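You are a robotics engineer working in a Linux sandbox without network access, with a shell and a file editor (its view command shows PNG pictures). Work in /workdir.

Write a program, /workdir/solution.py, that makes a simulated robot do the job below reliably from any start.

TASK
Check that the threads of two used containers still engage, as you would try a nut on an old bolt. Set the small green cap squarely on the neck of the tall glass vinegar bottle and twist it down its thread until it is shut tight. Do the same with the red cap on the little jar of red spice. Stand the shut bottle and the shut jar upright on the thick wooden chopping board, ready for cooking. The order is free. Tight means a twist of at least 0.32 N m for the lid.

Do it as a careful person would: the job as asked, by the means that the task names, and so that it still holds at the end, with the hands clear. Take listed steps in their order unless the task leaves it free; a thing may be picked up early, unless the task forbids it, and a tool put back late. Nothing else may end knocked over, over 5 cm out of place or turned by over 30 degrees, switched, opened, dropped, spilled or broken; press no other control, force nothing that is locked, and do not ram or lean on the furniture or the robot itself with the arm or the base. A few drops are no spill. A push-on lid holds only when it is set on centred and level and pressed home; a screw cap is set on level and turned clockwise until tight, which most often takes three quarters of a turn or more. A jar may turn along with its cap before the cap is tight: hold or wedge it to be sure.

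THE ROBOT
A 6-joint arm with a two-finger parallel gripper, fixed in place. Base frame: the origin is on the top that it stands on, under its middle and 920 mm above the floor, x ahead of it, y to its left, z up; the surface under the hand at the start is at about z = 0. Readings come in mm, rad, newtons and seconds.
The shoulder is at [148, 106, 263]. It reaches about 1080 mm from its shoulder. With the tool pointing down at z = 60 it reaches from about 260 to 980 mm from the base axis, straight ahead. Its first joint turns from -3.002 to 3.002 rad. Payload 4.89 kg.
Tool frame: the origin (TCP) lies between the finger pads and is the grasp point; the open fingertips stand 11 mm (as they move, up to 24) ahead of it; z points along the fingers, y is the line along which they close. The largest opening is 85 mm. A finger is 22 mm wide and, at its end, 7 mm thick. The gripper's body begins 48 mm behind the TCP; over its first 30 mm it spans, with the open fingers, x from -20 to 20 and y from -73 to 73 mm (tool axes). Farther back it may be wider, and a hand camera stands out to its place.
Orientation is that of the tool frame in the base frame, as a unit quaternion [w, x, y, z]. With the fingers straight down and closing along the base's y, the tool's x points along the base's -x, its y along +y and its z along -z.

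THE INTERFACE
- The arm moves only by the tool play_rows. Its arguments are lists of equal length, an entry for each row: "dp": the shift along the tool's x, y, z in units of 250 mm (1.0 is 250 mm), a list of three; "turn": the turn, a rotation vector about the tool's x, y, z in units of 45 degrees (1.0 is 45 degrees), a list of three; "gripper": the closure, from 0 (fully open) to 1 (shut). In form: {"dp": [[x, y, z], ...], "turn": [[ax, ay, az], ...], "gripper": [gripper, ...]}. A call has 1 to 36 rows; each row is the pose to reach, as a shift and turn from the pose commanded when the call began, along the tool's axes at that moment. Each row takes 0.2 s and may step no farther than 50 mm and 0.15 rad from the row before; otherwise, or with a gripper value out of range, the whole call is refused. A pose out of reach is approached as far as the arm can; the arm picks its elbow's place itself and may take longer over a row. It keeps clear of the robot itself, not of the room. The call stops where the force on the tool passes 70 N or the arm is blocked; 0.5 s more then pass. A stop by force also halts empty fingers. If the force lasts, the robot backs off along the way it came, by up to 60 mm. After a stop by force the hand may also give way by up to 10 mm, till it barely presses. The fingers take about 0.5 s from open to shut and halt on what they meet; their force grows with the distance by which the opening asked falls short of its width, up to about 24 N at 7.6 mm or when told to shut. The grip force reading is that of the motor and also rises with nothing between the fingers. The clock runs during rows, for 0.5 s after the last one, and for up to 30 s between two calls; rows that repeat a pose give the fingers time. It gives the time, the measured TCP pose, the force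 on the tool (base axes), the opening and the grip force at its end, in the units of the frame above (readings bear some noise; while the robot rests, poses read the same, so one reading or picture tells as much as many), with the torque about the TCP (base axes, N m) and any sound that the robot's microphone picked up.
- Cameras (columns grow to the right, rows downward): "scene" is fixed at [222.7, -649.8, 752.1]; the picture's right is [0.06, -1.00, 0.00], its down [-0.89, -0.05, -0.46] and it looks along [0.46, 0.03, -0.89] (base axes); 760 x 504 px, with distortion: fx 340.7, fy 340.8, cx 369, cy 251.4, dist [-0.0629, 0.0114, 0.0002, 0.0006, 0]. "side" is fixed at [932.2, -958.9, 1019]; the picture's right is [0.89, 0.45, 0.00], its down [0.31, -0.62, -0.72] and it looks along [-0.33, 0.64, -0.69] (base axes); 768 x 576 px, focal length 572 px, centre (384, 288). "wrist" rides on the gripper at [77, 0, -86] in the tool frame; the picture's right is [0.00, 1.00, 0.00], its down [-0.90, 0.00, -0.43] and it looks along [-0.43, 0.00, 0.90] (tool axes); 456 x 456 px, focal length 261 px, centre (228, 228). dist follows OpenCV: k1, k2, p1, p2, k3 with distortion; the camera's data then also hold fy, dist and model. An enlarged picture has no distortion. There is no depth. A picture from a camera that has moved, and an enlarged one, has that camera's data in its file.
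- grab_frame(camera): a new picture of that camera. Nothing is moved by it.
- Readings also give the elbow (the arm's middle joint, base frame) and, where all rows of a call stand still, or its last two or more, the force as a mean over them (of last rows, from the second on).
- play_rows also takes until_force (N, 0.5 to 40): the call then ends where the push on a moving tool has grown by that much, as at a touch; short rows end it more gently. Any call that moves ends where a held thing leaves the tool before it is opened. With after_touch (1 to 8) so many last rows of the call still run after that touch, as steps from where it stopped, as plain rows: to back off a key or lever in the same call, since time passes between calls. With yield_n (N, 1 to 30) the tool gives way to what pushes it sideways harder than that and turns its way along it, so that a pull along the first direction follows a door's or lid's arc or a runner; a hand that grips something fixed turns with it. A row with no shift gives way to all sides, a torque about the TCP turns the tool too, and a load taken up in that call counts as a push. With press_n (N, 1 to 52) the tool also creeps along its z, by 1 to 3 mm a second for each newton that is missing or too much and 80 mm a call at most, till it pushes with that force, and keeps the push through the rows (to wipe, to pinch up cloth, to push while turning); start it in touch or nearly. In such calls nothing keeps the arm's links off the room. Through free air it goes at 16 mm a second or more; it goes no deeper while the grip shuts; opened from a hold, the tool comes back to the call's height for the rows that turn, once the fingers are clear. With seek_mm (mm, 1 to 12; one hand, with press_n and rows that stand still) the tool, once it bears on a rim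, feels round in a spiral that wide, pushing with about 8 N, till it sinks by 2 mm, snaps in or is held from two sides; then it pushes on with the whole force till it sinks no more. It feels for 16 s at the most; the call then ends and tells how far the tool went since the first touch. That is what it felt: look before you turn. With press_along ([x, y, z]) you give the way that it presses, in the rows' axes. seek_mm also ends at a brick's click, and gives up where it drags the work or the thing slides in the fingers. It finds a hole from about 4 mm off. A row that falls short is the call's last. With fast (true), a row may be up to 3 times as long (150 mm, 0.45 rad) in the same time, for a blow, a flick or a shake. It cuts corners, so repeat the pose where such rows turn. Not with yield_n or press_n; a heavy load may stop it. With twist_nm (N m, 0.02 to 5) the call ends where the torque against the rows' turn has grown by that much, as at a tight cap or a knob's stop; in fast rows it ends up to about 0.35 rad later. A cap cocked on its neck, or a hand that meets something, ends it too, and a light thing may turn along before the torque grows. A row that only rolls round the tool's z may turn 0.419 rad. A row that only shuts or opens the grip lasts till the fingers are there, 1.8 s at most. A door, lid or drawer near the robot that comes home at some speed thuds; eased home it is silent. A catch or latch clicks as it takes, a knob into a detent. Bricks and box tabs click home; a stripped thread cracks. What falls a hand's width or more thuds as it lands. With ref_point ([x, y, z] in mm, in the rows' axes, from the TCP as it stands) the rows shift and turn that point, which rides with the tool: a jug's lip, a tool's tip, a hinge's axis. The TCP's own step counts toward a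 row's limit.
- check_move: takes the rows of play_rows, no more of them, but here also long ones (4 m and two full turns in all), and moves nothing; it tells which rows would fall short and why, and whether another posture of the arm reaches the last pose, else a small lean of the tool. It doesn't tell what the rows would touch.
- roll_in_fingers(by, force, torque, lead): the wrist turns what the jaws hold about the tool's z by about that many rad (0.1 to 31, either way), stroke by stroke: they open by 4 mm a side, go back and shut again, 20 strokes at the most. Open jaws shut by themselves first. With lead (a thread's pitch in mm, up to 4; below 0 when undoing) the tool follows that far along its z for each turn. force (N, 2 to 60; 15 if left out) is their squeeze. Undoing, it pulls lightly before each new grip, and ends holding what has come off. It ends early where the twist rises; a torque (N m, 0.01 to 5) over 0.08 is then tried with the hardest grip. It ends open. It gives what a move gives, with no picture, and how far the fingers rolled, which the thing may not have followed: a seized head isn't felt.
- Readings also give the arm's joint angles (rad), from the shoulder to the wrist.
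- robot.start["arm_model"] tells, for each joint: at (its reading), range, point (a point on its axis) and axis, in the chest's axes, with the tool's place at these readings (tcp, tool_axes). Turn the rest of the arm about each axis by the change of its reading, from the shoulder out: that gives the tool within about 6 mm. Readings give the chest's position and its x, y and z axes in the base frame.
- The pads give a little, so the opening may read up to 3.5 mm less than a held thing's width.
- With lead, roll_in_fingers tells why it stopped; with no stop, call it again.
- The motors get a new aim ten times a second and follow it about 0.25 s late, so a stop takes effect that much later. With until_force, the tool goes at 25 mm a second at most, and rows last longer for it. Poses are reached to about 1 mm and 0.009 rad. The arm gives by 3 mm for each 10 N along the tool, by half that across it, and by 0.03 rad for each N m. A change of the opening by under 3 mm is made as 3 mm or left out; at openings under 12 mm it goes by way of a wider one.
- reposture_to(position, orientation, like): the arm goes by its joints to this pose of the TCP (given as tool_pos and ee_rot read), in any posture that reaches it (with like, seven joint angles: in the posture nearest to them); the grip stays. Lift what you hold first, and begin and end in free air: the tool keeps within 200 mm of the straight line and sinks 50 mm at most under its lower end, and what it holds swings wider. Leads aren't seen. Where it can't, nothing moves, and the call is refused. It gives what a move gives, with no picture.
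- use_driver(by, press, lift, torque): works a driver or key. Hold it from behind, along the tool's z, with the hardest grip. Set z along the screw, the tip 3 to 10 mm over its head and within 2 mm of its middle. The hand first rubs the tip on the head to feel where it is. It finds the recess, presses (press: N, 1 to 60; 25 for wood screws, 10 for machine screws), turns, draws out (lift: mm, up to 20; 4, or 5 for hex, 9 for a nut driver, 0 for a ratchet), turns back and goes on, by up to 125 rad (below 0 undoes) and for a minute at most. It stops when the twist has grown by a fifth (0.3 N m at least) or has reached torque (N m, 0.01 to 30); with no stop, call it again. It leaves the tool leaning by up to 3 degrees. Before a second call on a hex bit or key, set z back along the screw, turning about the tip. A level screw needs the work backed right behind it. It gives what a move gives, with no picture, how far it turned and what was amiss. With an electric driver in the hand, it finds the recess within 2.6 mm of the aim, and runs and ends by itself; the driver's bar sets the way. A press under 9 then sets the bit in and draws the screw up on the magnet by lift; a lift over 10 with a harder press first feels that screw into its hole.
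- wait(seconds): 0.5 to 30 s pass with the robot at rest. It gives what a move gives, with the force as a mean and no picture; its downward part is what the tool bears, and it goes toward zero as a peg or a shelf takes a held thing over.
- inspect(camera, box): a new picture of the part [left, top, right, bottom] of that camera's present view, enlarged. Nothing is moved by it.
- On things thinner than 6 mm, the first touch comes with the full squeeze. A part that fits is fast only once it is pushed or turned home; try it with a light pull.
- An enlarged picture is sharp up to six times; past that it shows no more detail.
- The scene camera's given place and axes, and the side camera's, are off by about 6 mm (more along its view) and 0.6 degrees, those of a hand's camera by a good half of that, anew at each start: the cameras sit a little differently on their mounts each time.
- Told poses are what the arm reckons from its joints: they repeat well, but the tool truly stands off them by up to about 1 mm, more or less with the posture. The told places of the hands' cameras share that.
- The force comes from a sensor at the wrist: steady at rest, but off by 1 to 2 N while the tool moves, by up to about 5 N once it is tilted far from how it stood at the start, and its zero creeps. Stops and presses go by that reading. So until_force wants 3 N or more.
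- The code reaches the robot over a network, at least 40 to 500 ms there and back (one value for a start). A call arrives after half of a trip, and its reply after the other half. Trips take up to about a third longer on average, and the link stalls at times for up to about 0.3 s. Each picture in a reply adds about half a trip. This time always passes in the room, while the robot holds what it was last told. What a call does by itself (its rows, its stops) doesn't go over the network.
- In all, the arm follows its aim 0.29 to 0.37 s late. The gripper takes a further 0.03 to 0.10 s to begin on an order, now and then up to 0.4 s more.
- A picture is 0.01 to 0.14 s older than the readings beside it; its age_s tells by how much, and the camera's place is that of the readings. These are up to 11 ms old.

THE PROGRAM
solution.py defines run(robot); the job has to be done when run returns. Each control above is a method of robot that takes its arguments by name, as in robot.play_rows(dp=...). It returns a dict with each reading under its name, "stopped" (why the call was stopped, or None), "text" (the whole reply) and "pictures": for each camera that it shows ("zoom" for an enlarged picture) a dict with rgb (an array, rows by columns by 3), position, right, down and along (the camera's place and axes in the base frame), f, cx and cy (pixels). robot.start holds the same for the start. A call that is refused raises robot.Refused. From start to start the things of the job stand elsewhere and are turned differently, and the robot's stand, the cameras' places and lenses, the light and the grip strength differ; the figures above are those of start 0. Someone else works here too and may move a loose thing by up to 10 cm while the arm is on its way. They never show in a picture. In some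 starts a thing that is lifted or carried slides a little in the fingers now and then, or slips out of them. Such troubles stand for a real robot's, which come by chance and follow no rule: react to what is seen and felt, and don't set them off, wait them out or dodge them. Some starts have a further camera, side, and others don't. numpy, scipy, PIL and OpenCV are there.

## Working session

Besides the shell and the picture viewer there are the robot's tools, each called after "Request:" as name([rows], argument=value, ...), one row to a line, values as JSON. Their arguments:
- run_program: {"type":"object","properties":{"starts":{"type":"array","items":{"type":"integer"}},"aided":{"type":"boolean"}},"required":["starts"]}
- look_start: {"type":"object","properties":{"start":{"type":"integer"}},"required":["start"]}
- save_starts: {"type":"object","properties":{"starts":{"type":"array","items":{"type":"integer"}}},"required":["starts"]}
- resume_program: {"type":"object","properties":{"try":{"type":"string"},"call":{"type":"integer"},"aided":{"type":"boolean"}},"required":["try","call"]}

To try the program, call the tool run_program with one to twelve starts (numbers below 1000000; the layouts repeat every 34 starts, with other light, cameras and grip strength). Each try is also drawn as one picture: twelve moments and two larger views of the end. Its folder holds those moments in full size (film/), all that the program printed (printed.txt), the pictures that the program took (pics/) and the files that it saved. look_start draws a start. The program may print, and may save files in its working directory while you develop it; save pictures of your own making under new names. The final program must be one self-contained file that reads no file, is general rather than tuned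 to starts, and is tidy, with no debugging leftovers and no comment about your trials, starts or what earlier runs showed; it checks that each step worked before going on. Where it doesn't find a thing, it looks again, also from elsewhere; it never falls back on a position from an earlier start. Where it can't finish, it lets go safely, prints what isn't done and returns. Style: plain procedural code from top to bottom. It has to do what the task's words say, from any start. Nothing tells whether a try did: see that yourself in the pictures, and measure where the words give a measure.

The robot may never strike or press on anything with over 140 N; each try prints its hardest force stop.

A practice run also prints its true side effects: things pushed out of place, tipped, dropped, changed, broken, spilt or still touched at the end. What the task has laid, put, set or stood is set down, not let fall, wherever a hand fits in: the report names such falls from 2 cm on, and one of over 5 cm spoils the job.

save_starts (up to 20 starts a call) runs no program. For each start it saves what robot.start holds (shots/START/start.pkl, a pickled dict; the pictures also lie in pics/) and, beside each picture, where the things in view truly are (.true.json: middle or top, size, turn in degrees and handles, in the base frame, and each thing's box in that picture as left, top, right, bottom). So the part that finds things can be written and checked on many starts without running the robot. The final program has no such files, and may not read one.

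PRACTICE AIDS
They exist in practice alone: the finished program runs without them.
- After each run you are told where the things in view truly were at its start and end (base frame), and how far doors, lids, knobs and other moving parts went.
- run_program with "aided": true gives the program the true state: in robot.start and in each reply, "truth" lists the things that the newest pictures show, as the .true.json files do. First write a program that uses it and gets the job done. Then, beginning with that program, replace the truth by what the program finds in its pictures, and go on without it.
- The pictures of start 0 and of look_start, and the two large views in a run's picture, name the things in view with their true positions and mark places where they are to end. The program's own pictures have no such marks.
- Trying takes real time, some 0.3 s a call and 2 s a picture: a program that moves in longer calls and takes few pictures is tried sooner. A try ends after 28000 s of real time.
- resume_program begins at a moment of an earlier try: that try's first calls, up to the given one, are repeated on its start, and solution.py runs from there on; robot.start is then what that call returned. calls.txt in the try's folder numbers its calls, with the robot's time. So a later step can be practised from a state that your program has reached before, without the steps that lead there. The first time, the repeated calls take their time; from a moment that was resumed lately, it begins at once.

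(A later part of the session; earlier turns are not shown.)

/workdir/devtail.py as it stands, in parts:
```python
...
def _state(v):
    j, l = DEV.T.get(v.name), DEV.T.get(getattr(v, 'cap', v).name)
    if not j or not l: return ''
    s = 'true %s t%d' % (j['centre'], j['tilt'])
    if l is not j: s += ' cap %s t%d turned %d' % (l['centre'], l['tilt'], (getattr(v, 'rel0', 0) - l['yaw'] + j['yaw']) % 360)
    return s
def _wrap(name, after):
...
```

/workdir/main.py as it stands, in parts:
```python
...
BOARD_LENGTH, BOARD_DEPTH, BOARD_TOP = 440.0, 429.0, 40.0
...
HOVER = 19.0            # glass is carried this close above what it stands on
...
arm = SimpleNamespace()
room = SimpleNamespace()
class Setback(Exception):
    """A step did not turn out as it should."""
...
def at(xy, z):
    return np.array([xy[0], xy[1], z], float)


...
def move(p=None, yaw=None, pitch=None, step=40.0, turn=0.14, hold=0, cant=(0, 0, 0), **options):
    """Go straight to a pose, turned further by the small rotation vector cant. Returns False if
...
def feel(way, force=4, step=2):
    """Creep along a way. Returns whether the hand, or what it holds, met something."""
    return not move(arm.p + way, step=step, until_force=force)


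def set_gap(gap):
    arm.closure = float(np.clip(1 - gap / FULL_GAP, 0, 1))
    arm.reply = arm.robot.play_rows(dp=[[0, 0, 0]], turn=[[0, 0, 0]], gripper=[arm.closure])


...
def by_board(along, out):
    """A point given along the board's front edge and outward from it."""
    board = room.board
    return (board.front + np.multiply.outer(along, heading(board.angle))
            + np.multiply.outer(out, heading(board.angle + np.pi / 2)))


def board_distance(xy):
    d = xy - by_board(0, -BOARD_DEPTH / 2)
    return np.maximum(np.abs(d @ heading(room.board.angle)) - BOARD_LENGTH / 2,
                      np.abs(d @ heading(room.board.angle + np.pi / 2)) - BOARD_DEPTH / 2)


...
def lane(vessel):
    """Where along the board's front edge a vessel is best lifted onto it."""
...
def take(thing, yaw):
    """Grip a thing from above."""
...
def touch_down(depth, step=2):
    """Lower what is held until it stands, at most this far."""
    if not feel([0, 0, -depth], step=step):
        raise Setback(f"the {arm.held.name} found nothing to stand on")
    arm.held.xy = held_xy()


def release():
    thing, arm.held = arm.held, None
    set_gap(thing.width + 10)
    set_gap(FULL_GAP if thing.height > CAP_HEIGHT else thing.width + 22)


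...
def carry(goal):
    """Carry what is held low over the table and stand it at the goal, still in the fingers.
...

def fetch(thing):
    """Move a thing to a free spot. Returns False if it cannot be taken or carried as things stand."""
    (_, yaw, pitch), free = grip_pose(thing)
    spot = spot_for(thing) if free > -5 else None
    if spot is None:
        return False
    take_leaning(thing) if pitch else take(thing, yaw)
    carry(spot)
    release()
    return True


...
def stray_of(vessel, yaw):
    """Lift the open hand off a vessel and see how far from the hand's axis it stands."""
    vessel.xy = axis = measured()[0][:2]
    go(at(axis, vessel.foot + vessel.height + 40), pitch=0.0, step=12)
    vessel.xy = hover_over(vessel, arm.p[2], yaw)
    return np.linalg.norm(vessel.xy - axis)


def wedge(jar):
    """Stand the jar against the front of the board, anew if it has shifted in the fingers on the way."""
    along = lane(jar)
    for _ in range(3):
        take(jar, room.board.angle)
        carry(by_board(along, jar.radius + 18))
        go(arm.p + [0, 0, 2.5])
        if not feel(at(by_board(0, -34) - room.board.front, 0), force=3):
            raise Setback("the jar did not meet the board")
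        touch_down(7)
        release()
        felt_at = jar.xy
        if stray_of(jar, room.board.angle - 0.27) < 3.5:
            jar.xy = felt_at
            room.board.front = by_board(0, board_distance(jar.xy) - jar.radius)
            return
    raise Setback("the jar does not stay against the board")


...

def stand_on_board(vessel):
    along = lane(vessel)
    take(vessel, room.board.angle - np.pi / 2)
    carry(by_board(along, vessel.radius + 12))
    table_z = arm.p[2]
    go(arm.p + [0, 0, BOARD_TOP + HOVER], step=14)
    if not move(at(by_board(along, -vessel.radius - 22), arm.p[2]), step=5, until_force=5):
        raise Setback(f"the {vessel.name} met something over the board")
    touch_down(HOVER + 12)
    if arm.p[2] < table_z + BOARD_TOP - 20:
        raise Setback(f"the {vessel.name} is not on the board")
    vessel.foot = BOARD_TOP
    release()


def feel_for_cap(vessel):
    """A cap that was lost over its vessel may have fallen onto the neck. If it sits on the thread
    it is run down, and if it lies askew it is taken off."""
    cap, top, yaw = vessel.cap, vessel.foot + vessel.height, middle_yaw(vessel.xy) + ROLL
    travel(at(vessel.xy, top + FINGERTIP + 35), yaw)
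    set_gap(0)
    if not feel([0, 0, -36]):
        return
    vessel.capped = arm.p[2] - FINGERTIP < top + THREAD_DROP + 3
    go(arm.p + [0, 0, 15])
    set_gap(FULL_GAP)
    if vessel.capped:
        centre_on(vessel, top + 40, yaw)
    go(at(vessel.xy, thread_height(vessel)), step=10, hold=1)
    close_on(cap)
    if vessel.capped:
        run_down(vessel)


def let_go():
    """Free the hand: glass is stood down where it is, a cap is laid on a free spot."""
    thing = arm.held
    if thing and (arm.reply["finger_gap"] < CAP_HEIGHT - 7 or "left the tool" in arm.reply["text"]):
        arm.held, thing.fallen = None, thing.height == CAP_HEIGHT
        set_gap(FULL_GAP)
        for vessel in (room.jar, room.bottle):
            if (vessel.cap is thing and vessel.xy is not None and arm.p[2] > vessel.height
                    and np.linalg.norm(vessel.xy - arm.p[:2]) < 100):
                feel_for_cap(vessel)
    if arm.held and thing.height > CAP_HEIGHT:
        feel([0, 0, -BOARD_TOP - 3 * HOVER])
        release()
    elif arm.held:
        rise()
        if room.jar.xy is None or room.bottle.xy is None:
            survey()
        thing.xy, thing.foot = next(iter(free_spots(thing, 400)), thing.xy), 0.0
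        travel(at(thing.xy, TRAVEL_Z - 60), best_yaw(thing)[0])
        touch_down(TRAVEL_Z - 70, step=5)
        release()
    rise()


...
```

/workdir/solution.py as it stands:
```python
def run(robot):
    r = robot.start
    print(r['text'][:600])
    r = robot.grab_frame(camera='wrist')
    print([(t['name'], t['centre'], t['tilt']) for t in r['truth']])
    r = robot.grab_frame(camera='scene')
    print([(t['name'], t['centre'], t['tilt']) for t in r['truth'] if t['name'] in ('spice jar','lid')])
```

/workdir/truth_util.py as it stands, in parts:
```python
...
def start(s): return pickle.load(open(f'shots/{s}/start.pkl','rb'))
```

Request:
resume_program(try="046_start134", call=137, aided=true)

```text
start 134: the program ran to its end; ended at 206 s after 2 calls; force stops 0; side effects: spice jar/cap is still touched; picture: runs/047_start134/film.png
truly, at the start (base frame, mm): vinegar bottle middle [755.0, 40.0, 117.0], turned -102.0 degrees; spice jar middle [547.0, -58.0, 50.0], turned -90.0 degrees; chopping board middle [372.0, -460.0, 20.0], turned 180.0 degrees; lid middle [480.0, -100.0, 9.0], turned 180.0 degrees; lid middle [730.0, -100.0, 9.0], turned 180.0 degrees; peeled potato middle [519.0, -340.0, 63.0], turned -161.0 degrees
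truly, at the end (base frame, mm): vinegar bottle middle [755.0, 40.0, 117.0], turned -102.0 degrees; spice jar middle [413.0, -228.0, 89.0], turned 167.0 degrees; chopping board middle [372.0, -460.0, 20.0], turned -180.0 degrees; lid middle [416.0, -230.0, 133.0], turned -127.0 degrees; peeled potato middle [521.0, -343.0, 63.0], turned -161.0 degrees; glass water bowl middle [382.0, -461.0, 83.0], turned -180.0 degrees; lid middle [730.0, -100.0, 9.0], turned 180.0 degrees; potato middle [34.0, -375.0, 72.0], turned 136.0 degrees; potato middle [45.0, -448.0, 88.0], turned -85.0 degrees
time_s: 205.4
tool_pos: [415.7, -230.5, 148.0]
ee_rot: [0.002, 0.706, 0.708, 0.0]
ft_force: [0.0, -0.1, -1.2]
moment: [-0.01, -0.02, 0.03]
finger_gap: 40.0
grip_force: 30.3
joint angles: [-0.895, 0.105, 0.0, 2.321, 2.429, 1.571, 0.67]
elbow: [93.0, -30.0, 686.0]
joints allow a turn about the tool's z of: [2.269, -3.665]
chest position: [0.0, -0.0, 262.9]
chest axes: [[1.0, 0.0, 0.0], [0.0, 1.0, 0.0], [0.0, 0.0, 1.0]]
stopped in row 6: the force on the tool changed by as much as was asked; the commanded pose now lies on the row's line, as far along as the tool got
[('vinegar bottle', [755.0, 40.0, 117.0], 0), ('spice jar', [413.0, -228.0, 89.0], 5), ('chopping board', [372.0, -460.0, 20.0], 0), ('lid', [416.0, -230.0, 133.0], 5), ('peeled potato', [521.0, -343.0, 63.0], 18), ('glass water bowl', [382.0, -461.0, 83.0], 0), ('lid', [730.0, -100.0, 9.0], 0), ('potato', [34.0, -375.0, 72.0], 17), ('potato', [45.0, -448.0, 88.0], 24)]
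[('spice jar', [413.0, -228.0, 89.0], 5), ('lid', [416.0, -230.0, 133.0], 5), ('lid', [730.0, -100.0, 9.0], 0)]
```

Request:
resume_program(try="046_start134", call=138, aided=true)

```text
start 134: the program ran to its end; ended at 207 s after 2 calls; force stops 0; side effects: spice jar/cap is still touched; picture: runs/048_start134/film.png
truly, at the start (base frame, mm): vinegar bottle middle [755.0, 40.0, 117.0], turned -102.0 degrees; spice jar middle [547.0, -58.0, 50.0], turned -90.0 degrees; chopping board middle [372.0, -460.0, 20.0], turned 180.0 degrees; lid middle [480.0, -100.0, 9.0], turned 180.0 degrees; lid middle [730.0, -100.0, 9.0], turned 180.0 degrees; peeled potato middle [519.0, -340.0, 63.0], turned -161.0 degrees
truly, at the end (base frame, mm): vinegar bottle middle [755.0, 40.0, 117.0], turned -102.0 degrees; spice jar middle [413.0, -228.0, 88.0], turned 167.0 degrees; chopping board middle [372.0, -460.0, 20.0], turned -180.0 degrees; lid middle [416.0, -230.0, 132.0], turned -127.0 degrees; peeled potato middle [521.0, -343.0, 63.0], turned -161.0 degrees; glass water bowl middle [382.0, -461.0, 83.0], turned -180.0 degrees; lid middle [730.0, -100.0, 9.0], turned 180.0 degrees; potato middle [34.0, -375.0, 72.0], turned 136.0 degrees; potato middle [45.0, -448.0, 88.0], turned -85.0 degrees
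time_s: 206.7
tool_pos: [415.9, -230.6, 146.6]
ee_rot: [0.001, 0.706, 0.708, 0.0]
ft_force: [0.1, 0.6, 0.5]
moment: [-0.01, 0.06, 0.04]
finger_gap: 40.0
grip_force: 30.3
joint angles: [-0.895, 0.108, 0.0, 2.321, 2.433, 1.571, 0.67]
elbow: [94.0, -32.0, 686.0]
joints allow a turn about the tool's z of: [2.269, -3.665]
chest position: [0.0, -0.0, 262.9]
chest axes: [[1.0, 0.0, 0.0], [0.0, 1.0, 0.0], [0.0, 0.0, 1.0]]
stopped in row 3: the force on the tool changed by as much as was asked; the commanded pose now lies on the row's line, as far along as the tool got
[('vinegar bottle', [755.0, 40.0, 117.0], 0), ('spice jar', [413.0, -228.0, 88.0], 5), ('chopping board', [372.0, -460.0, 20.0], 0), ('lid', [416.0, -230.0, 132.0], 5), ('peeled potato', [521.0, -343.0, 63.0], 18), ('glass water bowl', [382.0, -461.0, 83.0], 0), ('lid', [730.0, -100.0, 9.0], 0), ('potato', [34.0, -375.0, 72.0], 17), ('potato', [45.0, -448.0, 88.0], 24)]
[('spice jar', [413.0, -228.0, 88.0], 5), ('lid', [416.0, -230.0, 132.0], 5), ('lid', [730.0, -100.0, 9.0], 0)]
```

Request:
resume_program(try="046_start134", call=139, aided=true)

```text
start 134: the program ran to its end; ended at 208 s after 2 calls; force stops 0; side effects: spice jar tipped; picture: runs/049_start134/film.png
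truly, at the start (base frame, mm): vinegar bottle middle [755.0, 40.0, 117.0], turned -102.0 degrees; spice jar middle [547.0, -58.0, 50.0], turned -90.0 degrees; chopping board middle [372.0, -460.0, 20.0], turned 180.0 degrees; lid middle [480.0, -100.0, 9.0], turned 180.0 degrees; lid middle [730.0, -100.0, 9.0], turned 180.0 degrees; peeled potato middle [519.0, -340.0, 63.0], turned -161.0 degrees
truly, at the end (base frame, mm): vinegar bottle middle [755.0, 40.0, 117.0], turned -102.0 degrees; spice jar middle [502.0, -144.0, 22.0], turned 4.0 degrees; chopping board middle [372.0, -460.0, 20.0], turned -180.0 degrees; peeled potato middle [521.0, -343.0, 63.0], turned -161.0 degrees; lid middle [499.0, -99.0, 22.0], turned -176.0 degrees; glass water bowl middle [382.0, -461.0, 83.0], turned -180.0 degrees; lid middle [730.0, -100.0, 9.0], turned 180.0 degrees; potato middle [34.0, -375.0, 72.0], turned 136.0 degrees; potato middle [45.0, -448.0, 88.0], turned -85.0 degrees
time_s: 207.9
tool_pos: [415.9, -230.6, 146.6]
ee_rot: [0.001, 0.706, 0.708, 0.0]
ft_force: [0.2, 0.0, 0.5]
mean force: [0.19, 0.09, 0.35]
moment: [0.0, 0.05, 0.03]
finger_gap: 53.6
grip_force: 0.0
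joint angles: [-0.897, 0.108, 0.0, 2.321, 2.433, 1.571, 0.67]
elbow: [93.9, -32.0, 686.0]
joints allow a turn about the tool's z of: [2.269, -3.665]
chest position: [0.0, -0.0, 262.9]
chest axes: [[1.0, 0.0, 0.0], [0.0, 1.0, 0.0], [0.0, 0.0, 1.0]]
[('vinegar bottle', [755.0, 40.0, 117.0], 0), ('spice jar', [472.0, -146.0, 22.0], 90), ('chopping board', [372.0, -460.0, 20.0], 0), ('peeled potato', [521.0, -343.0, 63.0], 18), ('lid', [469.0, -101.0, 22.0], 90), ('glass water bowl', [382.0, -461.0, 83.0], 0), ('lid', [730.0, -100.0, 9.0], 0), ('potato', [34.0, -375.0, 72.0], 17), ('potato', [45.0, -448.0, 88.0], 24)]
[('spice jar', [491.0, -144.0, 22.0], 90), ('lid', [488.0, -100.0, 22.0], 90), ('lid', [730.0, -100.0, 9.0], 0)]
```

```bash
cd /workdir && cp main.py solution.py; for d in runs/0[2-4][0-9]_start*; do n=${d:5:3}; if [ -f $d/printed.txt ] && ! grep -q FAULT $d/log.txt 2>/dev/null; then grep -H -E "slipped|sliding|met something|moved" $d/printed.txt | sort | uniq -c | cut -c1-150; fi; done; ls runs | cut -c1-3 | uniq -c | tail -32 | tr '\n' ' '
```

```text
      1 runs/020_start4/printed.txt:Trying again: the red cap slipped out of the fingers
      8 runs/020_start4/printed.txt:Trying again: the spice jar has been moved
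      1 runs/023_start12/printed.txt:Trying again: the red cap slipped out of the fingers
      1 runs/030_start39/printed.txt:Trying again: the vinegar bottle has been moved
      1 runs/036_start111/printed.txt:Trying again: the green cap slipped out of the fingers
      1 runs/039_start116/printed.txt:Trying again: the red cap slipped out of the fingers
      1 runs/046_start134/printed.txt:Trying again: the spice jar met something over the board
     12 018       6 019      12 020       1 021       1 022      12 023      12 024      10 025      12 026       1 027      12 028       6 029      12 030       1 031       1 032       1 033       1 034       1 035      12 036       1 037       1 038      12 039       1 040       1 041       1 042       8 043       6 044      12 045      12 046       1 047       1 048       1 049 
```

```bash
cd /workdir && python - <<'EOF'
import glob,re
for d in sorted(glob.glob('runs/0[234][0-9]_start*')):
    try: log=open(d+'/log.txt').read().splitlines()
    except: continue
    held=None; out=[]
    for l in log:
        m=re.search(r'close_on (spice jar|vinegar bottle) gap (\S+) f \S+ p \[(.*?)\]',l)
        if m: held=m.group(1); z0=float(m.group(3).split()[2]); continue
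        if 'release' in l or 'close_on' in l: held=None
        m=re.search(r'feel True \[(.*?)\]',l)
        if m and held:
            z=float(m.group(1).split()[2]); dz=z-z0
            if dz>25 and abs(dz-40)<25: dz-=40
            if abs(dz)>4.5: out.append((held[:5],round(dz)))
    if out: print(d[5:],out)
EOF
```

```text
020_start10 [('vineg', 18)]
020_start22 [('spice', 15), ('spice', 15)]
026_start12 [('spice', 16), ('spice', 18), ('spice', 16)]
026_start29 [('spice', 13), ('spice', 15), ('spice', 13)]
026_start4 [('spice', 15), ('spice', 16), ('vineg', 5)]
026_start9 [('spice', 15), ('spice', 17), ('spice', 15)]
028_start10 [('vineg', 12)]
028_start14 [('vineg', 14)]
028_start17 [('spice', 15), ('spice', 18), ('spice', 15), ('spice', 6)]
028_start6 [('spice', 15), ('spice', 18), ('spice', 15), ('spice', 15), ('spice', 15)]
028_start8 [('vineg', 5)]
030_start39 [('vineg', 18)]
044_start9 [('spice', 18), ('spice', 20)]
045_start111 [('spice', 6)]
045_start116 [('vineg', 22)]
045_start120 [('spice', 6), ('spice', 8), ('spice', 6)]
045_start18 [('vineg', 5)]
```

```bash
cd /workdir && python - <<'EOF'
s = open('main.py').read()
old = s[s.index('def stand_on_board(vessel):'):s.index('def feel_for_cap(vessel):')]
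new = '''def stand_on_board(vessel):
    """Carry a vessel to the front of the board and lift it over the edge, higher if it has slid
    down in the fingers and catches there."""
    along, yaw = lane(vessel), room.board.angle - np.pi / 2
    before, spot = by_board(along, vessel.radius + 12), by_board(along, -vessel.radius - 22)
    take(vessel, yaw)
    carry(before)
    if arm.p[2] > vessel.grip_z + 8:
        release()
        take(vessel, yaw)
    table_z = arm.p[2]
    for lift in (HOVER + 8, HOVER + 28):
        go(at(arm.p, table_z + BOARD_TOP + lift), step=14)
        if move(at(spot, arm.p[2]), step=5, until_force=4):
            break
    else:
        go(at(before, arm.p[2]), step=5)
        raise Setback(f"the {vessel.name} met something over the board")
    touch_down(lift + 12)
    if arm.p[2] < table_z + BOARD_TOP - 20:
        raise Setback(f"the {vessel.name} is not on the board")
    vessel.foot = BOARD_TOP
    release()


'''
s = s.replace(old, new)
s = s.replace("feel([0, 0, -BOARD_TOP - 3 * HOVER])", "feel([0, 0, -BOARD_TOP - 4 * HOVER])")
open('main.py', 'w').write(s)
EOF
cat > exp10.py <<'EOF'

# the vessel hangs lower during the lift onto the board / during the carry before it
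S10 = SimpleNamespace(lift={}, carry={}, busy=False)
_go10 = go
def go(p, *a, **k):
    import inspect
    who = [f.function for f in inspect.stack()[1:6]]
    v = arm.held
    if v and 'stand_on_board' in who and not S10.busy:
        table = S10.lift if k.get('step') == 14 else S10.carry if 'carry' in who else {}
        d = table.pop(v.name, 0)
        if d:
            S10.busy = True; L('FAULT slide', v.name, d, 'lift' if table is S10.lift else 'carry')
            p = np.array(p, float)
            set_gap(v.width + 10); _go10(arm.p + [0, 0, d], step=10); set_gap(0); S10.busy = False
            if p[2] < arm.p[2]: p[2] = arm.p[2]
    return _go10(p, *a, **k)
_wrap('touch_down', lambda r, *a, **k: _state(arm.held))
_run10 = run
def run(robot):
    T = {t['name']: t for t in robot.start['truth']}
    x, y = T['spice jar']['centre'][:2]
    k = int(abs(x) + abs(y)) % 6
    S10.lift = {'spice jar': [22, 30, 39, 28, 20, 35][k], 'vinegar bottle': [22, 26, 20, 28, 22, 0][k]}
    S10.carry = {'spice jar': [0, 0, 0, 19, 19, 0][k], 'vinegar bottle': [0, 0, 18, 0, 0, 20][k]}
    L('CASE', k, S10)
    _run10(robot)
EOF
./mke exp10.py
```

```text
(no output)
```

Request:
run_program(starts=[15,16,11,27,20,32], aided=true)

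```text
start 15: the program ran to its end; ended at 544 s after 298 calls; force stops 0; side effects: none; picture: runs/050_start15/film.png
truly, at the start (base frame, mm): vinegar bottle middle [704.0, -23.0, 117.0], turned -92.0 degrees; spice jar middle [638.0, -106.0, 50.0], turned 82.0 degrees; chopping board middle [372.0, -460.0, 20.0], turned 180.0 degrees; peeled potato middle [519.0, -340.0, 63.0], turned -161.0 degrees; glass water bowl middle [382.0, -460.0, 83.0], turned -180.0 degrees; lid middle [480.0, -100.0, 9.0], turned 180.0 degrees
truly, at the end (base frame, mm): vinegar bottle middle [296.0, -302.0, 157.0], turned -150.0 degrees; spice jar middle [406.0, -287.0, 90.0], turned -54.0 degrees; chopping board middle [371.0, -461.0, 20.0], turned -180.0 degrees; lid middle [296.0, -302.0, 268.0], turned 8.0 degrees; lid middle [406.0, -287.0, 135.0], turned -99.0 degrees; peeled potato middle [518.0, -342.0, 63.0], turned -161.0 degrees; glass water bowl middle [381.0, -461.0, 83.0], turned -180.0 degrees
The spice jar is shut tight and stands on the board.
The vinegar bottle is shut tight and stands on the board.

start 16: the program ran to its end; ended at 462 s after 266 calls; force stops 0; side effects: none; picture: runs/050_start16/film.png
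truly, at the start (base frame, mm): vinegar bottle middle [789.0, 66.0, 117.0], turned -69.0 degrees; spice jar middle [463.0, -180.0, 50.0], turned -4.0 degrees; chopping board middle [372.0, -460.0, 20.0], turned 180.0 degrees
truly, at the end (base frame, mm): vinegar bottle middle [298.0, -301.0, 157.0], turned -127.0 degrees; spice jar middle [409.0, -289.0, 90.0], turned -167.0 degrees; chopping board middle [371.0, -462.0, 20.0], turned -180.0 degrees; lid middle [298.0, -301.0, 268.0], turned 15.0 degrees; lid middle [409.0, -289.0, 135.0], turned 18.0 degrees; peeled potato middle [518.0, -342.0, 63.0], turned -161.0 degrees; glass water bowl middle [381.0, -462.0, 83.0], turned -180.0 degrees
The spice jar is shut tight and stands on the board.
The vinegar bottle is shut tight and stands on the board.

start 11: the program ran to its end; ended at 580 s after 377 calls; force stops 0; side effects: none; picture: runs/050_start11/film.png
truly, at the start (base frame, mm): vinegar bottle middle [789.0, -9.0, 117.0], turned 53.0 degrees; spice jar middle [573.0, -185.0, 50.0], turned -62.0 degrees; chopping board middle [422.0, -460.0, 20.0], turned 180.0 degrees; glass water bowl middle [432.0, -460.0, 83.0], turned -180.0 degrees; potato middle [95.0, -448.0, 88.0], turned -85.0 degrees; potato middle [84.0, -375.0, 72.0], turned 136.0 degrees
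truly, at the end (base frame, mm): vinegar bottle middle [346.0, -302.0, 157.0], turned -3.0 degrees; spice jar middle [457.0, -286.0, 90.0], turned 11.0 degrees; chopping board middle [421.0, -463.0, 20.0], turned -180.0 degrees; lid middle [346.0, -302.0, 268.0], turned -19.0 degrees; lid middle [457.0, -286.0, 135.0], turned -142.0 degrees; peeled potato middle [569.0, -345.0, 63.0], turned -161.0 degrees; glass water bowl middle [431.0, -463.0, 83.0], turned -180.0 degrees
Trying again: the cap of the spice jar is not tight yet
Trying again: the jar did not meet the board
The spice jar is shut tight and stands on the board.
The vinegar bottle is shut tight and stands on the board.

start 27: the program ran to its end; ended at 451 s after 294 calls; force stops 0; side effects: none; picture: runs/050_start27/film.png
truly, at the start (base frame, mm): vinegar bottle middle [811.0, -65.0, 117.0], turned -157.0 degrees; spice jar middle [484.0, 29.0, 50.0], turned -149.0 degrees; chopping board middle [372.0, -410.0, 20.0], turned 180.0 degrees; peeled potato middle [519.0, -290.0, 63.0], turned -161.0 degrees; glass water bowl middle [382.0, -410.0, 83.0], turned 180.0 degrees; lid middle [480.0, -50.0, 9.0], turned 180.0 degrees
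truly, at the end (base frame, mm): vinegar bottle middle [297.0, -237.0, 157.0], turned 147.0 degrees; spice jar middle [410.0, -234.0, 90.0], turned 95.0 degrees; chopping board middle [371.0, -411.0, 20.0], turned -180.0 degrees; lid middle [297.0, -237.0, 268.0], turned 13.0 degrees; lid middle [410.0, -234.0, 135.0], turned -98.0 degrees; peeled potato middle [518.0, -291.0, 63.0], turned -161.0 degrees; glass water bowl middle [381.0, -411.0, 83.0], turned -180.0 degrees
truly, parts that move: cloth drawer slides from 0 (shut) to 350 (open) mm: 0 at the start, 0 to 0 on the way, 0 at the end
The spice jar is shut tight and stands on the board.
The vinegar bottle is shut tight and stands on the board.

start 20: the program ran to its end; ended at 451 s after 276 calls; force stops 0; side effects: none; picture: runs/050_start20/film.png
truly, at the start (base frame, mm): vinegar bottle middle [871.0, 30.0, 117.0], turned -78.0 degrees; spice jar middle [644.0, 62.0, 50.0], turned -104.0 degrees; chopping board middle [472.0, -460.0, 20.0], turned 180.0 degrees; lid middle [580.0, -100.0, 9.0], turned 180.0 degrees; peeled potato middle [619.0, -340.0, 63.0], turned -161.0 degrees; lid middle [830.0, -100.0, 9.0], turned 180.0 degrees
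truly, at the end (base frame, mm): vinegar bottle middle [404.0, -302.0, 157.0], turned -134.0 degrees; spice jar middle [503.0, -290.0, 90.0], turned 104.0 degrees; chopping board middle [471.0, -463.0, 20.0], turned -180.0 degrees; lid middle [404.0, -302.0, 268.0], turned -102.0 degrees; lid middle [503.0, -290.0, 135.0], turned -74.0 degrees; peeled potato middle [620.0, -345.0, 63.0], turned -161.0 degrees; glass water bowl middle [481.0, -462.0, 83.0], turned -180.0 degrees
truly, parts that move: cloth drawer slides from 0 (shut) to 350 (open) mm: 0 at the start, 0 to 0 on the way, 0 at the end
The spice jar is shut tight and stands on the board.
The vinegar bottle is shut tight and stands on the board.

start 32: the program ran to its end; ended at 392 s after 268 calls; force stops 0; side effects: none; picture: runs/050_start32/film.png
truly, at the start (base frame, mm): vinegar bottle middle [755.0, 40.0, 117.0], turned -102.0 degrees; spice jar middle [547.0, -58.0, 50.0], turned -90.0 degrees; chopping board middle [372.0, -460.0, 20.0], turned 180.0 degrees
truly, at the end (base frame, mm): vinegar bottle middle [302.0, -301.0, 157.0], turned -160.0 degrees; spice jar middle [402.0, -288.0, 90.0], turned 158.0 degrees; chopping board middle [372.0, -461.0, 20.0], turned -180.0 degrees; lid middle [302.0, -301.0, 268.0], turned -107.0 degrees; lid middle [402.0, -288.0, 135.0], turned -137.0 degrees; peeled potato middle [520.0, -343.0, 63.0], turned -161.0 degrees; glass water bowl middle [382.0, -461.0, 83.0], turned -180.0 degrees
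The spice jar is shut tight and stands on the board.
The vinegar bottle is shut tight and stands on the board.
```

```bash
cd /workdir && for s in 15 16 11 27 20 32; do echo == $s; ./lg $s 'FAULT|touch_down|stand_on|!!|close_on (spice|vineg)' 140 | awk '/FAULT/{p=4} p>0{print; p--}'; done; ./lg 11 '.' 150 | awk '/tighten SETB/{p=1} p{print} /wedge SETB/{exit}'
```

```text
== 15
 856 FAULT slide spice jar 22 lift
 892 172 touch_down true [406, -287, 90] t0 cap [406, -287, 135] t0 turned 269
 896 174 stand_on_board true [406, -287, 90] t0 cap [406, -287, 135] t0 turned 269 t=319
 930 188 close_on vinegar bottle gap 25.9 f 29.3 p [706.5 -22.2 228. ] true [704, -23, 117] t0 cap [730, -100, 9] t0 turned 88
1599 FAULT slide vinegar bottle 22 lift
1648 291 touch_down true [296, -302, 157] t0 cap [296, -302, 268] t0 turned 270
1652 293 stand_on_board true [296, -302, 157] t0 cap [296, -302, 268] t0 turned 270 t=535
== 16
 661 FAULT slide spice jar 30 lift
 711 153 touch_down true [408, -289, 90] t0 cap [408, -289, 135] t0 turned 269
 714 155 stand_on_board true [409, -289, 90] t0 cap [409, -289, 135] t0 turned 269 t=267
 914 239 close_on vinegar bottle gap 30.8 f 39.7 p [790. 67.7 228. ] true [790, 66, 117] t0 cap [790, 66, 228] t0 turned 270
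1040 FAULT slide vinegar bottle 26 lift
1081 259 touch_down true [299, -301, 157] t0 cap [299, -301, 268] t0 turned 270
1086 261 stand_on_board true [298, -301, 157] t0 cap [298, -301, 268] t0 turned 270 t=453
== 11
1045 FAULT slide spice jar 39 lift
1095 254 touch_down true [457, -288, 91] t2 cap [457, -290, 135] t2 turned 270
1099 256 stand_on_board true [457, -286, 90] t0 cap [457, -286, 135] t0 turned 270 t=394
1313 339 close_on vinegar bottle gap 30.8 f 43.1 p [791.1 -7.3 227.9] true [791, -9, 117] t0 cap [791, -9, 228] t0 turned 271
1313 FAULT slide vinegar bottle 18 carry
1432 355 touch_down true [348, -203, 117] t0 cap [348, -203, 228] t0 turned 271
1467 364 close_on vinegar bottle gap 31.3 f 42.9 p [348.3 -201. 228.5] true [348, -203, 117] t0 cap [348, -203, 228] t0 turned 271
1467 FAULT slide vinegar bottle 20 lift
1501 370 touch_down true [346, -302, 157] t0 cap [346, -302, 268] t0 turned 271
1506 372 stand_on_board true [346, -302, 157] t0 cap [346, -302, 268] t0 turned 271 t=572
== 27
 538 FAULT slide spice jar 19 carry
 556 142 touch_down true [410, -162, 50] t0 cap [410, -162, 95] t0 turned 270
 589 151 close_on spice jar gap 42.9 f 31.7 p [409.6 -162.3 70.3] true [409, -162, 50] t0 cap [409, -162, 95] t0 turned 270
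 589 FAULT slide spice jar 28 lift
 626 159 touch_down true [410, -236, 91] t3 cap [410, -238, 135] t3 turned 270
 629 161 stand_on_board true [410, -234, 90] t0 cap [410, -234, 135] t0 turned 270 t=243
 657 175 close_on vinegar bottle gap 25.8 f 32 p [811.5 -63.6 229.6] true [811, -65, 117] t0 cap [730, -50, 9] t0 turned 23
1315 FAULT slide vinegar bottle 28 lift
1378 287 touch_down true [298, -244, 158] t4 cap [300, -251, 269] t4 turned 270
1383 289 stand_on_board true [297, -237, 157] t0 cap [297, -237, 268] t0 turned 270 t=443
== 20
 659 FAULT slide spice jar 19 carry
 680 152 touch_down true [504, -212, 50] t0 cap [504, -212, 95] t0 turned 270
 714 161 close_on spice jar gap 41.5 f 30.6 p [504.2 -210.3 69.9] true [504, -212, 50] t0 cap [504, -212, 95] t0 turned 270
 714 FAULT slide spice jar 20 lift
 748 167 touch_down true [503, -290, 90] t0 cap [503, -290, 135] t0 turned 270
 752 169 stand_on_board true [503, -290, 90] t0 cap [503, -290, 135] t0 turned 270 t=270
 939 250 close_on vinegar bottle gap 31.2 f 31 p [873.1 33.7 227.6] true [873, 31, 117] t0 cap [873, 31, 228] t0 turned 270
1089 FAULT slide vinegar bottle 22 lift
1136 269 touch_down true [404, -302, 157] t0 cap [404, -302, 268] t0 turned 270
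1140 271 stand_on_board true [404, -302, 157] t0 cap [404, -302, 268] t0 turned 270 t=442
== 32
 545 FAULT slide spice jar 35 lift
 596 145 touch_down true [402, -288, 90] t1 cap [402, -289, 135] t1 turned 271
 599 147 stand_on_board true [402, -288, 90] t0 cap [402, -288, 135] t0 turned 270 t=216
 771 229 close_on vinegar bottle gap 31.2 f 40.1 p [755.4 42.3 228.4] true [755, 41, 117] t0 cap [755, 41, 228] t0 turned 271
 771 FAULT slide vinegar bottle 20 carry
 907 248 touch_down true [303, -200, 117] t2 cap [303, -204, 228] t2 turned 270
 941 257 close_on vinegar bottle gap 31.2 f 39.7 p [303.4 -195.1 228.6] true [304, -196, 117] t0 cap [304, -196, 228] t0 turned 270
 982 261 touch_down true [302, -301, 157] t0 cap [302, -302, 268] t0 turned 270
 546 134 tighten SETBACK Hitch the cap of the spice jar is not tight yet
 610 147 close_on spice jar gap 42.9 f 41.8 p [475.4 -222. 69.9] true [477, -222, 50] t0 cap [477, -223, 95] t0 turned 270
 610 147 route (19, [([467.1, -183.7])])
 618 149 hangs_free True p [466.9 -184.4 88.2] dF [-0.2 0.2 -1.7] M [-0.01, -0.01, -0.04] true [468, -185, 68] t0 ca
 624 150 feel True [466.7 -184.4 70.5] F [0.6, 0.1, 0.3]
 624 150 touch_down true [468, -185, 50] t0 cap [468, -185, 95] t0 turned 270
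 636 152 feel False [466.7 -217.7 72.8] F [0.5, 0.4, -2.2]
 636 152 wedge SETBACK Setback the jar did not meet the board
```

```bash
cd /workdir && ./lg 11 '.' 150 | awk '/run_down/{p=1} p{print} /tighten SETB/{exit}' | cut -c1-130 | awk 'NR<26 || NR%4==0'
```

```text
 186 59 run_down True true [574, -185, 50] t0 cap [574, -185, 95] t0 turned 246
 186 59 put_cap_on true [574, -185, 50] t0 cap [574, -185, 95] t0 turned 246 t=91
 207 69 close_on spice jar gap 42.9 f 42.5 p [573.6 -184.8 69.6] true [574, -185, 50] t0 cap [574, -185, 95] t0 turned 247
 207 69 route (19, [([467. , -197.8])])
 215 71 hangs_free True p [538.3 -189.5 88.8] dF [1.4 -0.1 -0.7] M [-0.02, 0.11, 0] true [539, -190, 50] t1 ca
 219 72 hangs_free True p [502.8 -193.5 88.9] dF [1.2 -0.2 -0.4] M [-0.01, 0.08, -0.03] true [503, -194, 50] t1 ca
 223 73 hangs_free True p [468. -197.7 88.9] dF [0.3 0.9 -0.2] M [-0.04, -0.04, -0.01] true [468, -198, 50] t1 ca
 225 74 feel True [468. -197.7 89. ] F [0.3, 0.7, -0.2]
 225 74 touch_down true [468, -198, 50] t1 cap [468, -197, 95] t1 turned 247
 231 76 feel True [467.7 -201.7 92.9] F [-0.7, -0.8, 2.4]
 233 77 feel True [467.5 -201.7 92.8] F [0.2, 0.5, 0.1]
 233 77 touch_down true [468, -202, 50] t0 cap [468, -202, 95] t0 turned 246
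 238 79 release spi [468, -202, 50] t0 red [468, -202, 95] t0
 254 84 stray_of 0.7 spice [467.6 -201.5] e[-0.4 0.5]
 254 84 wedge true [468, -202, 50] t0 cap [468, -202, 95] t0 turned 246 t=127
 262 wait [0.5, 0.7, -0.4] [-0.12, 0.07, -0.01]
 267 wait [0.4, 0.7, -0.2] [-0.12, 0.06, 0]
 269 wait [-0.1, 0.8, -0.4] [-0.13, -0.01, 0]
 271 wait [0.4, 0.7, -0.2] [-0.12, 0.07, -0.01]
 283 91 move [468.2 -202.8 55.6] yaw -0.26 F [-0.7, 3.3, 15.8] Mz 0.00 95] t0 turned 246
 288 92 move [468.5 -202.8 54.8] yaw -0.26 F [-2.3, 3.9, 31] Mz -0.01 95] t0 turned 246
 293 93 move [469.3 -203.2 54.9] yaw -0.26 F [-5, 5.8, 45.4] Mz -0.01 95] t1 turned 246
 298 94 move [469.3 -203.7 54.8] yaw -0.34 F [-3.5, 7.2, 50.4] Mz 0.15 95] t0 turned 249
 304 95 move [469.6 -204.3 54.7] yaw -0.42 F [-3.5, 9.4, 51.4] Mz 0.14 95] t0 turned 252
 310 96 move [470.2 -205.2 54.8] yaw -0.50 F [-1.1, 10.2, 50.6] Mz 0.12 95] t0 turned 253
 330 99 move [471.2 -208.7 54.6] yaw -0.74 F [1.9, 10.8, 50.1] Mz 0.08 95] t0 turned 252
 351 103 move [471.5 -213.2 54.6] yaw -1.06 F [3.6, 7.5, 52] Mz 0.07 95] t0 turned 252
 378 107 move [471.4 -218. 54.4] yaw -1.38 F [1.8, 5.7, 49.6] Mz 0.11 95] t0 turned 253
 402 111 move [470.8 -221.9 54.3] yaw -1.70 F [1.3, 5.4, 49.4] Mz 0.19 95] t0 turned 254
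 428 115 move [470.6 -225.8 54.6] yaw -2.02 F [1.4, 5.9, 49.6] Mz 0.18 95] t1 turned 255
 456 119 move [471.3 -226.4 54.6] yaw -2.34 F [3.2, 16.5, 50.7] Mz 0.30 94] t1 turned 262
 484 123 move [471.7 -226.5 54.6] yaw -2.66 F [5.9, 17.3, 50.7] Mz 0.31 94] t1 turned 264
 507 127 move [472.2 -227.1 55. ] yaw -2.98 F [6.3, 17.1, 50.6] Mz 0.36 95] t1 turned 267
 534 131 move [472.3 -226.8 54.8] yaw -3.30 F [5.2, 16.7, 50.3] Mz 0.35 94] t1 turned 270
```

```bash
cd /workdir && python - <<'EOF'
import glob,re,numpy as np
E=[]
for d in sorted(glob.glob('runs/0[2345][0-9]_start*')):
    if int(d[5:8])<26: continue
    try: log=open(d+'/log.txt').read().splitlines()
    except: continue
    f=None
    for l in log:
        m=re.search(r'study_board \[(.*?)\] (\S+)',l)
        if m: f=np.array(m.group(1).split(),float); a=float(m.group(2))
        m=re.search(r'wedge true \[(.*?)\]',l)
        if m and f is not None:
            j=np.array(m.group(1).split(','),float)[:2]
            e=(j-f)@[-np.sin(a),np.cos(a)]-21.5; E.append(e); f=None
            if abs(e)>5: print(d,round(e,1))
print(len(E),np.percentile(E,[0,5,50,95,100]).round(1))
EOF
```

```text
runs/026_start29 -7.2
runs/030_start33 -7.4
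runs/044_start11 -7.5
runs/045_start11 -6.7
runs/050_start11 13.9
runs/050_start15 -8.1
64 [-8.1 -7.1 -1.3  3.1 13.9]
```

```bash
cd /workdir && python - <<'EOF'
s = open('main.py').read()
s = s.replace('''def fetch(thing):
    """Move a thing''', '''def bring(vessel, goal, yaw):
    """Take a vessel to a place and hold it there, gripped anew if it has slid on the way."""
    take(vessel, yaw)
    carry(goal)
    if arm.p[2] > vessel.grip_z + 8:
        release()
        take(vessel, yaw)


def fetch(thing):
    """Move a thing''')
s = s.replace('''    along, yaw = lane(vessel), room.board.angle - np.pi / 2
    before, spot = by_board(along, vessel.radius + 12), by_board(along, -vessel.radius - 22)
    take(vessel, yaw)
    carry(before)
    if arm.p[2] > vessel.grip_z + 8:
        release()
        take(vessel, yaw)
''', '''    along = lane(vessel)
    before, spot = by_board(along, vessel.radius + 12), by_board(along, -vessel.radius - 22)
    bring(vessel, before, room.board.angle - np.pi / 2)
''')
s = s.replace('''        take(jar, room.board.angle)
        carry(by_board(along, jar.radius + 18))
''', '''        bring(jar, by_board(along, jar.radius + 18), room.board.angle)
''')
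s = s.replace('''        if stray_of(jar, room.board.angle - 0.27) < 3.5:
''', '''        if stray_of(jar, room.board.angle - 0.27) < 3.5 and board_distance(felt_at) < jar.radius + 8:
''')
s = s.replace('''"""Stand the jar against the front of the board, anew if it has shifted in the fingers on the way."""''',
 '''"""Stand the jar against the front of the board, anew if it stopped short or has shifted in the fingers."""''')
open('main.py', 'w').write(s)
EOF
sed -n '/^def carry/,/^def fetch/p' main.py; sed -n '/^def wedge/,/^def twist_with/p' main.py
```

```text
def carry(goal):
    """Carry what is held low over the table and stand it at the goal, still in the fingers.
    It goes in short legs, and higher if it slides down in the fingers and scrapes."""
    thing = arm.held
    thing.xy = held_xy()
    table_z = arm.p[2]
    lift, way = route(thing, goal, table_z, arm.yaw, arm.pitch) or (0, None)
    if way is None:
        raise Setback(f"there is no clear way for the {thing.name}")
    go(arm.p + [0, 0, lift], step=5, hold=2)
    for corner in way:
        for stop in np.linspace(held_xy(), corner, int(np.linalg.norm(corner - held_xy()) / 50) + 2)[1:]:
            go(arm.p + at(stop - held_xy(), 0), step=17, hold=2)
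            if not hangs_free():
                go(arm.p + [0, 0, 10], step=5, hold=2)
                if arm.p[2] > table_z + lift + 15:
                    raise Setback(f"the {thing.name} keeps sliding in the fingers")
    touch_down(arm.p[2] - table_z + 10)


def bring(vessel, goal, yaw):
    """Take a vessel to a place and hold it there, gripped anew if it has slid on the way."""
    take(vessel, yaw)
    carry(goal)
    if arm.p[2] > vessel.grip_z + 8:
        release()
        take(vessel, yaw)


def fetch(thing):
def wedge(jar):
    """Stand the jar against the front of the board, anew if it stopped short or has shifted in the fingers."""
    along = lane(jar)
    for _ in range(3):
        bring(jar, by_board(along, jar.radius + 18), room.board.angle)
        go(arm.p + [0, 0, 2.5])
        if not feel(at(by_board(0, -34) - room.board.front, 0), force=3):
            raise Setback("the jar did not meet the board")
        touch_down(7)
        release()
        felt_at = jar.xy
        if stray_of(jar, room.board.angle - 0.27) < 3.5 and board_distance(felt_at) < jar.radius + 8:
            jar.xy = felt_at
            room.board.front = by_board(0, board_distance(jar.xy) - jar.radius)
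            return
    raise Setback("the jar does not stay against the board")


def twist_with_palm(vessel, inward):
```

```bash
cd /workdir && cp main.py solution.py && python -c "import solution" && python -m pyflakes main.py 2>/dev/null
```

```text
(no output)
```

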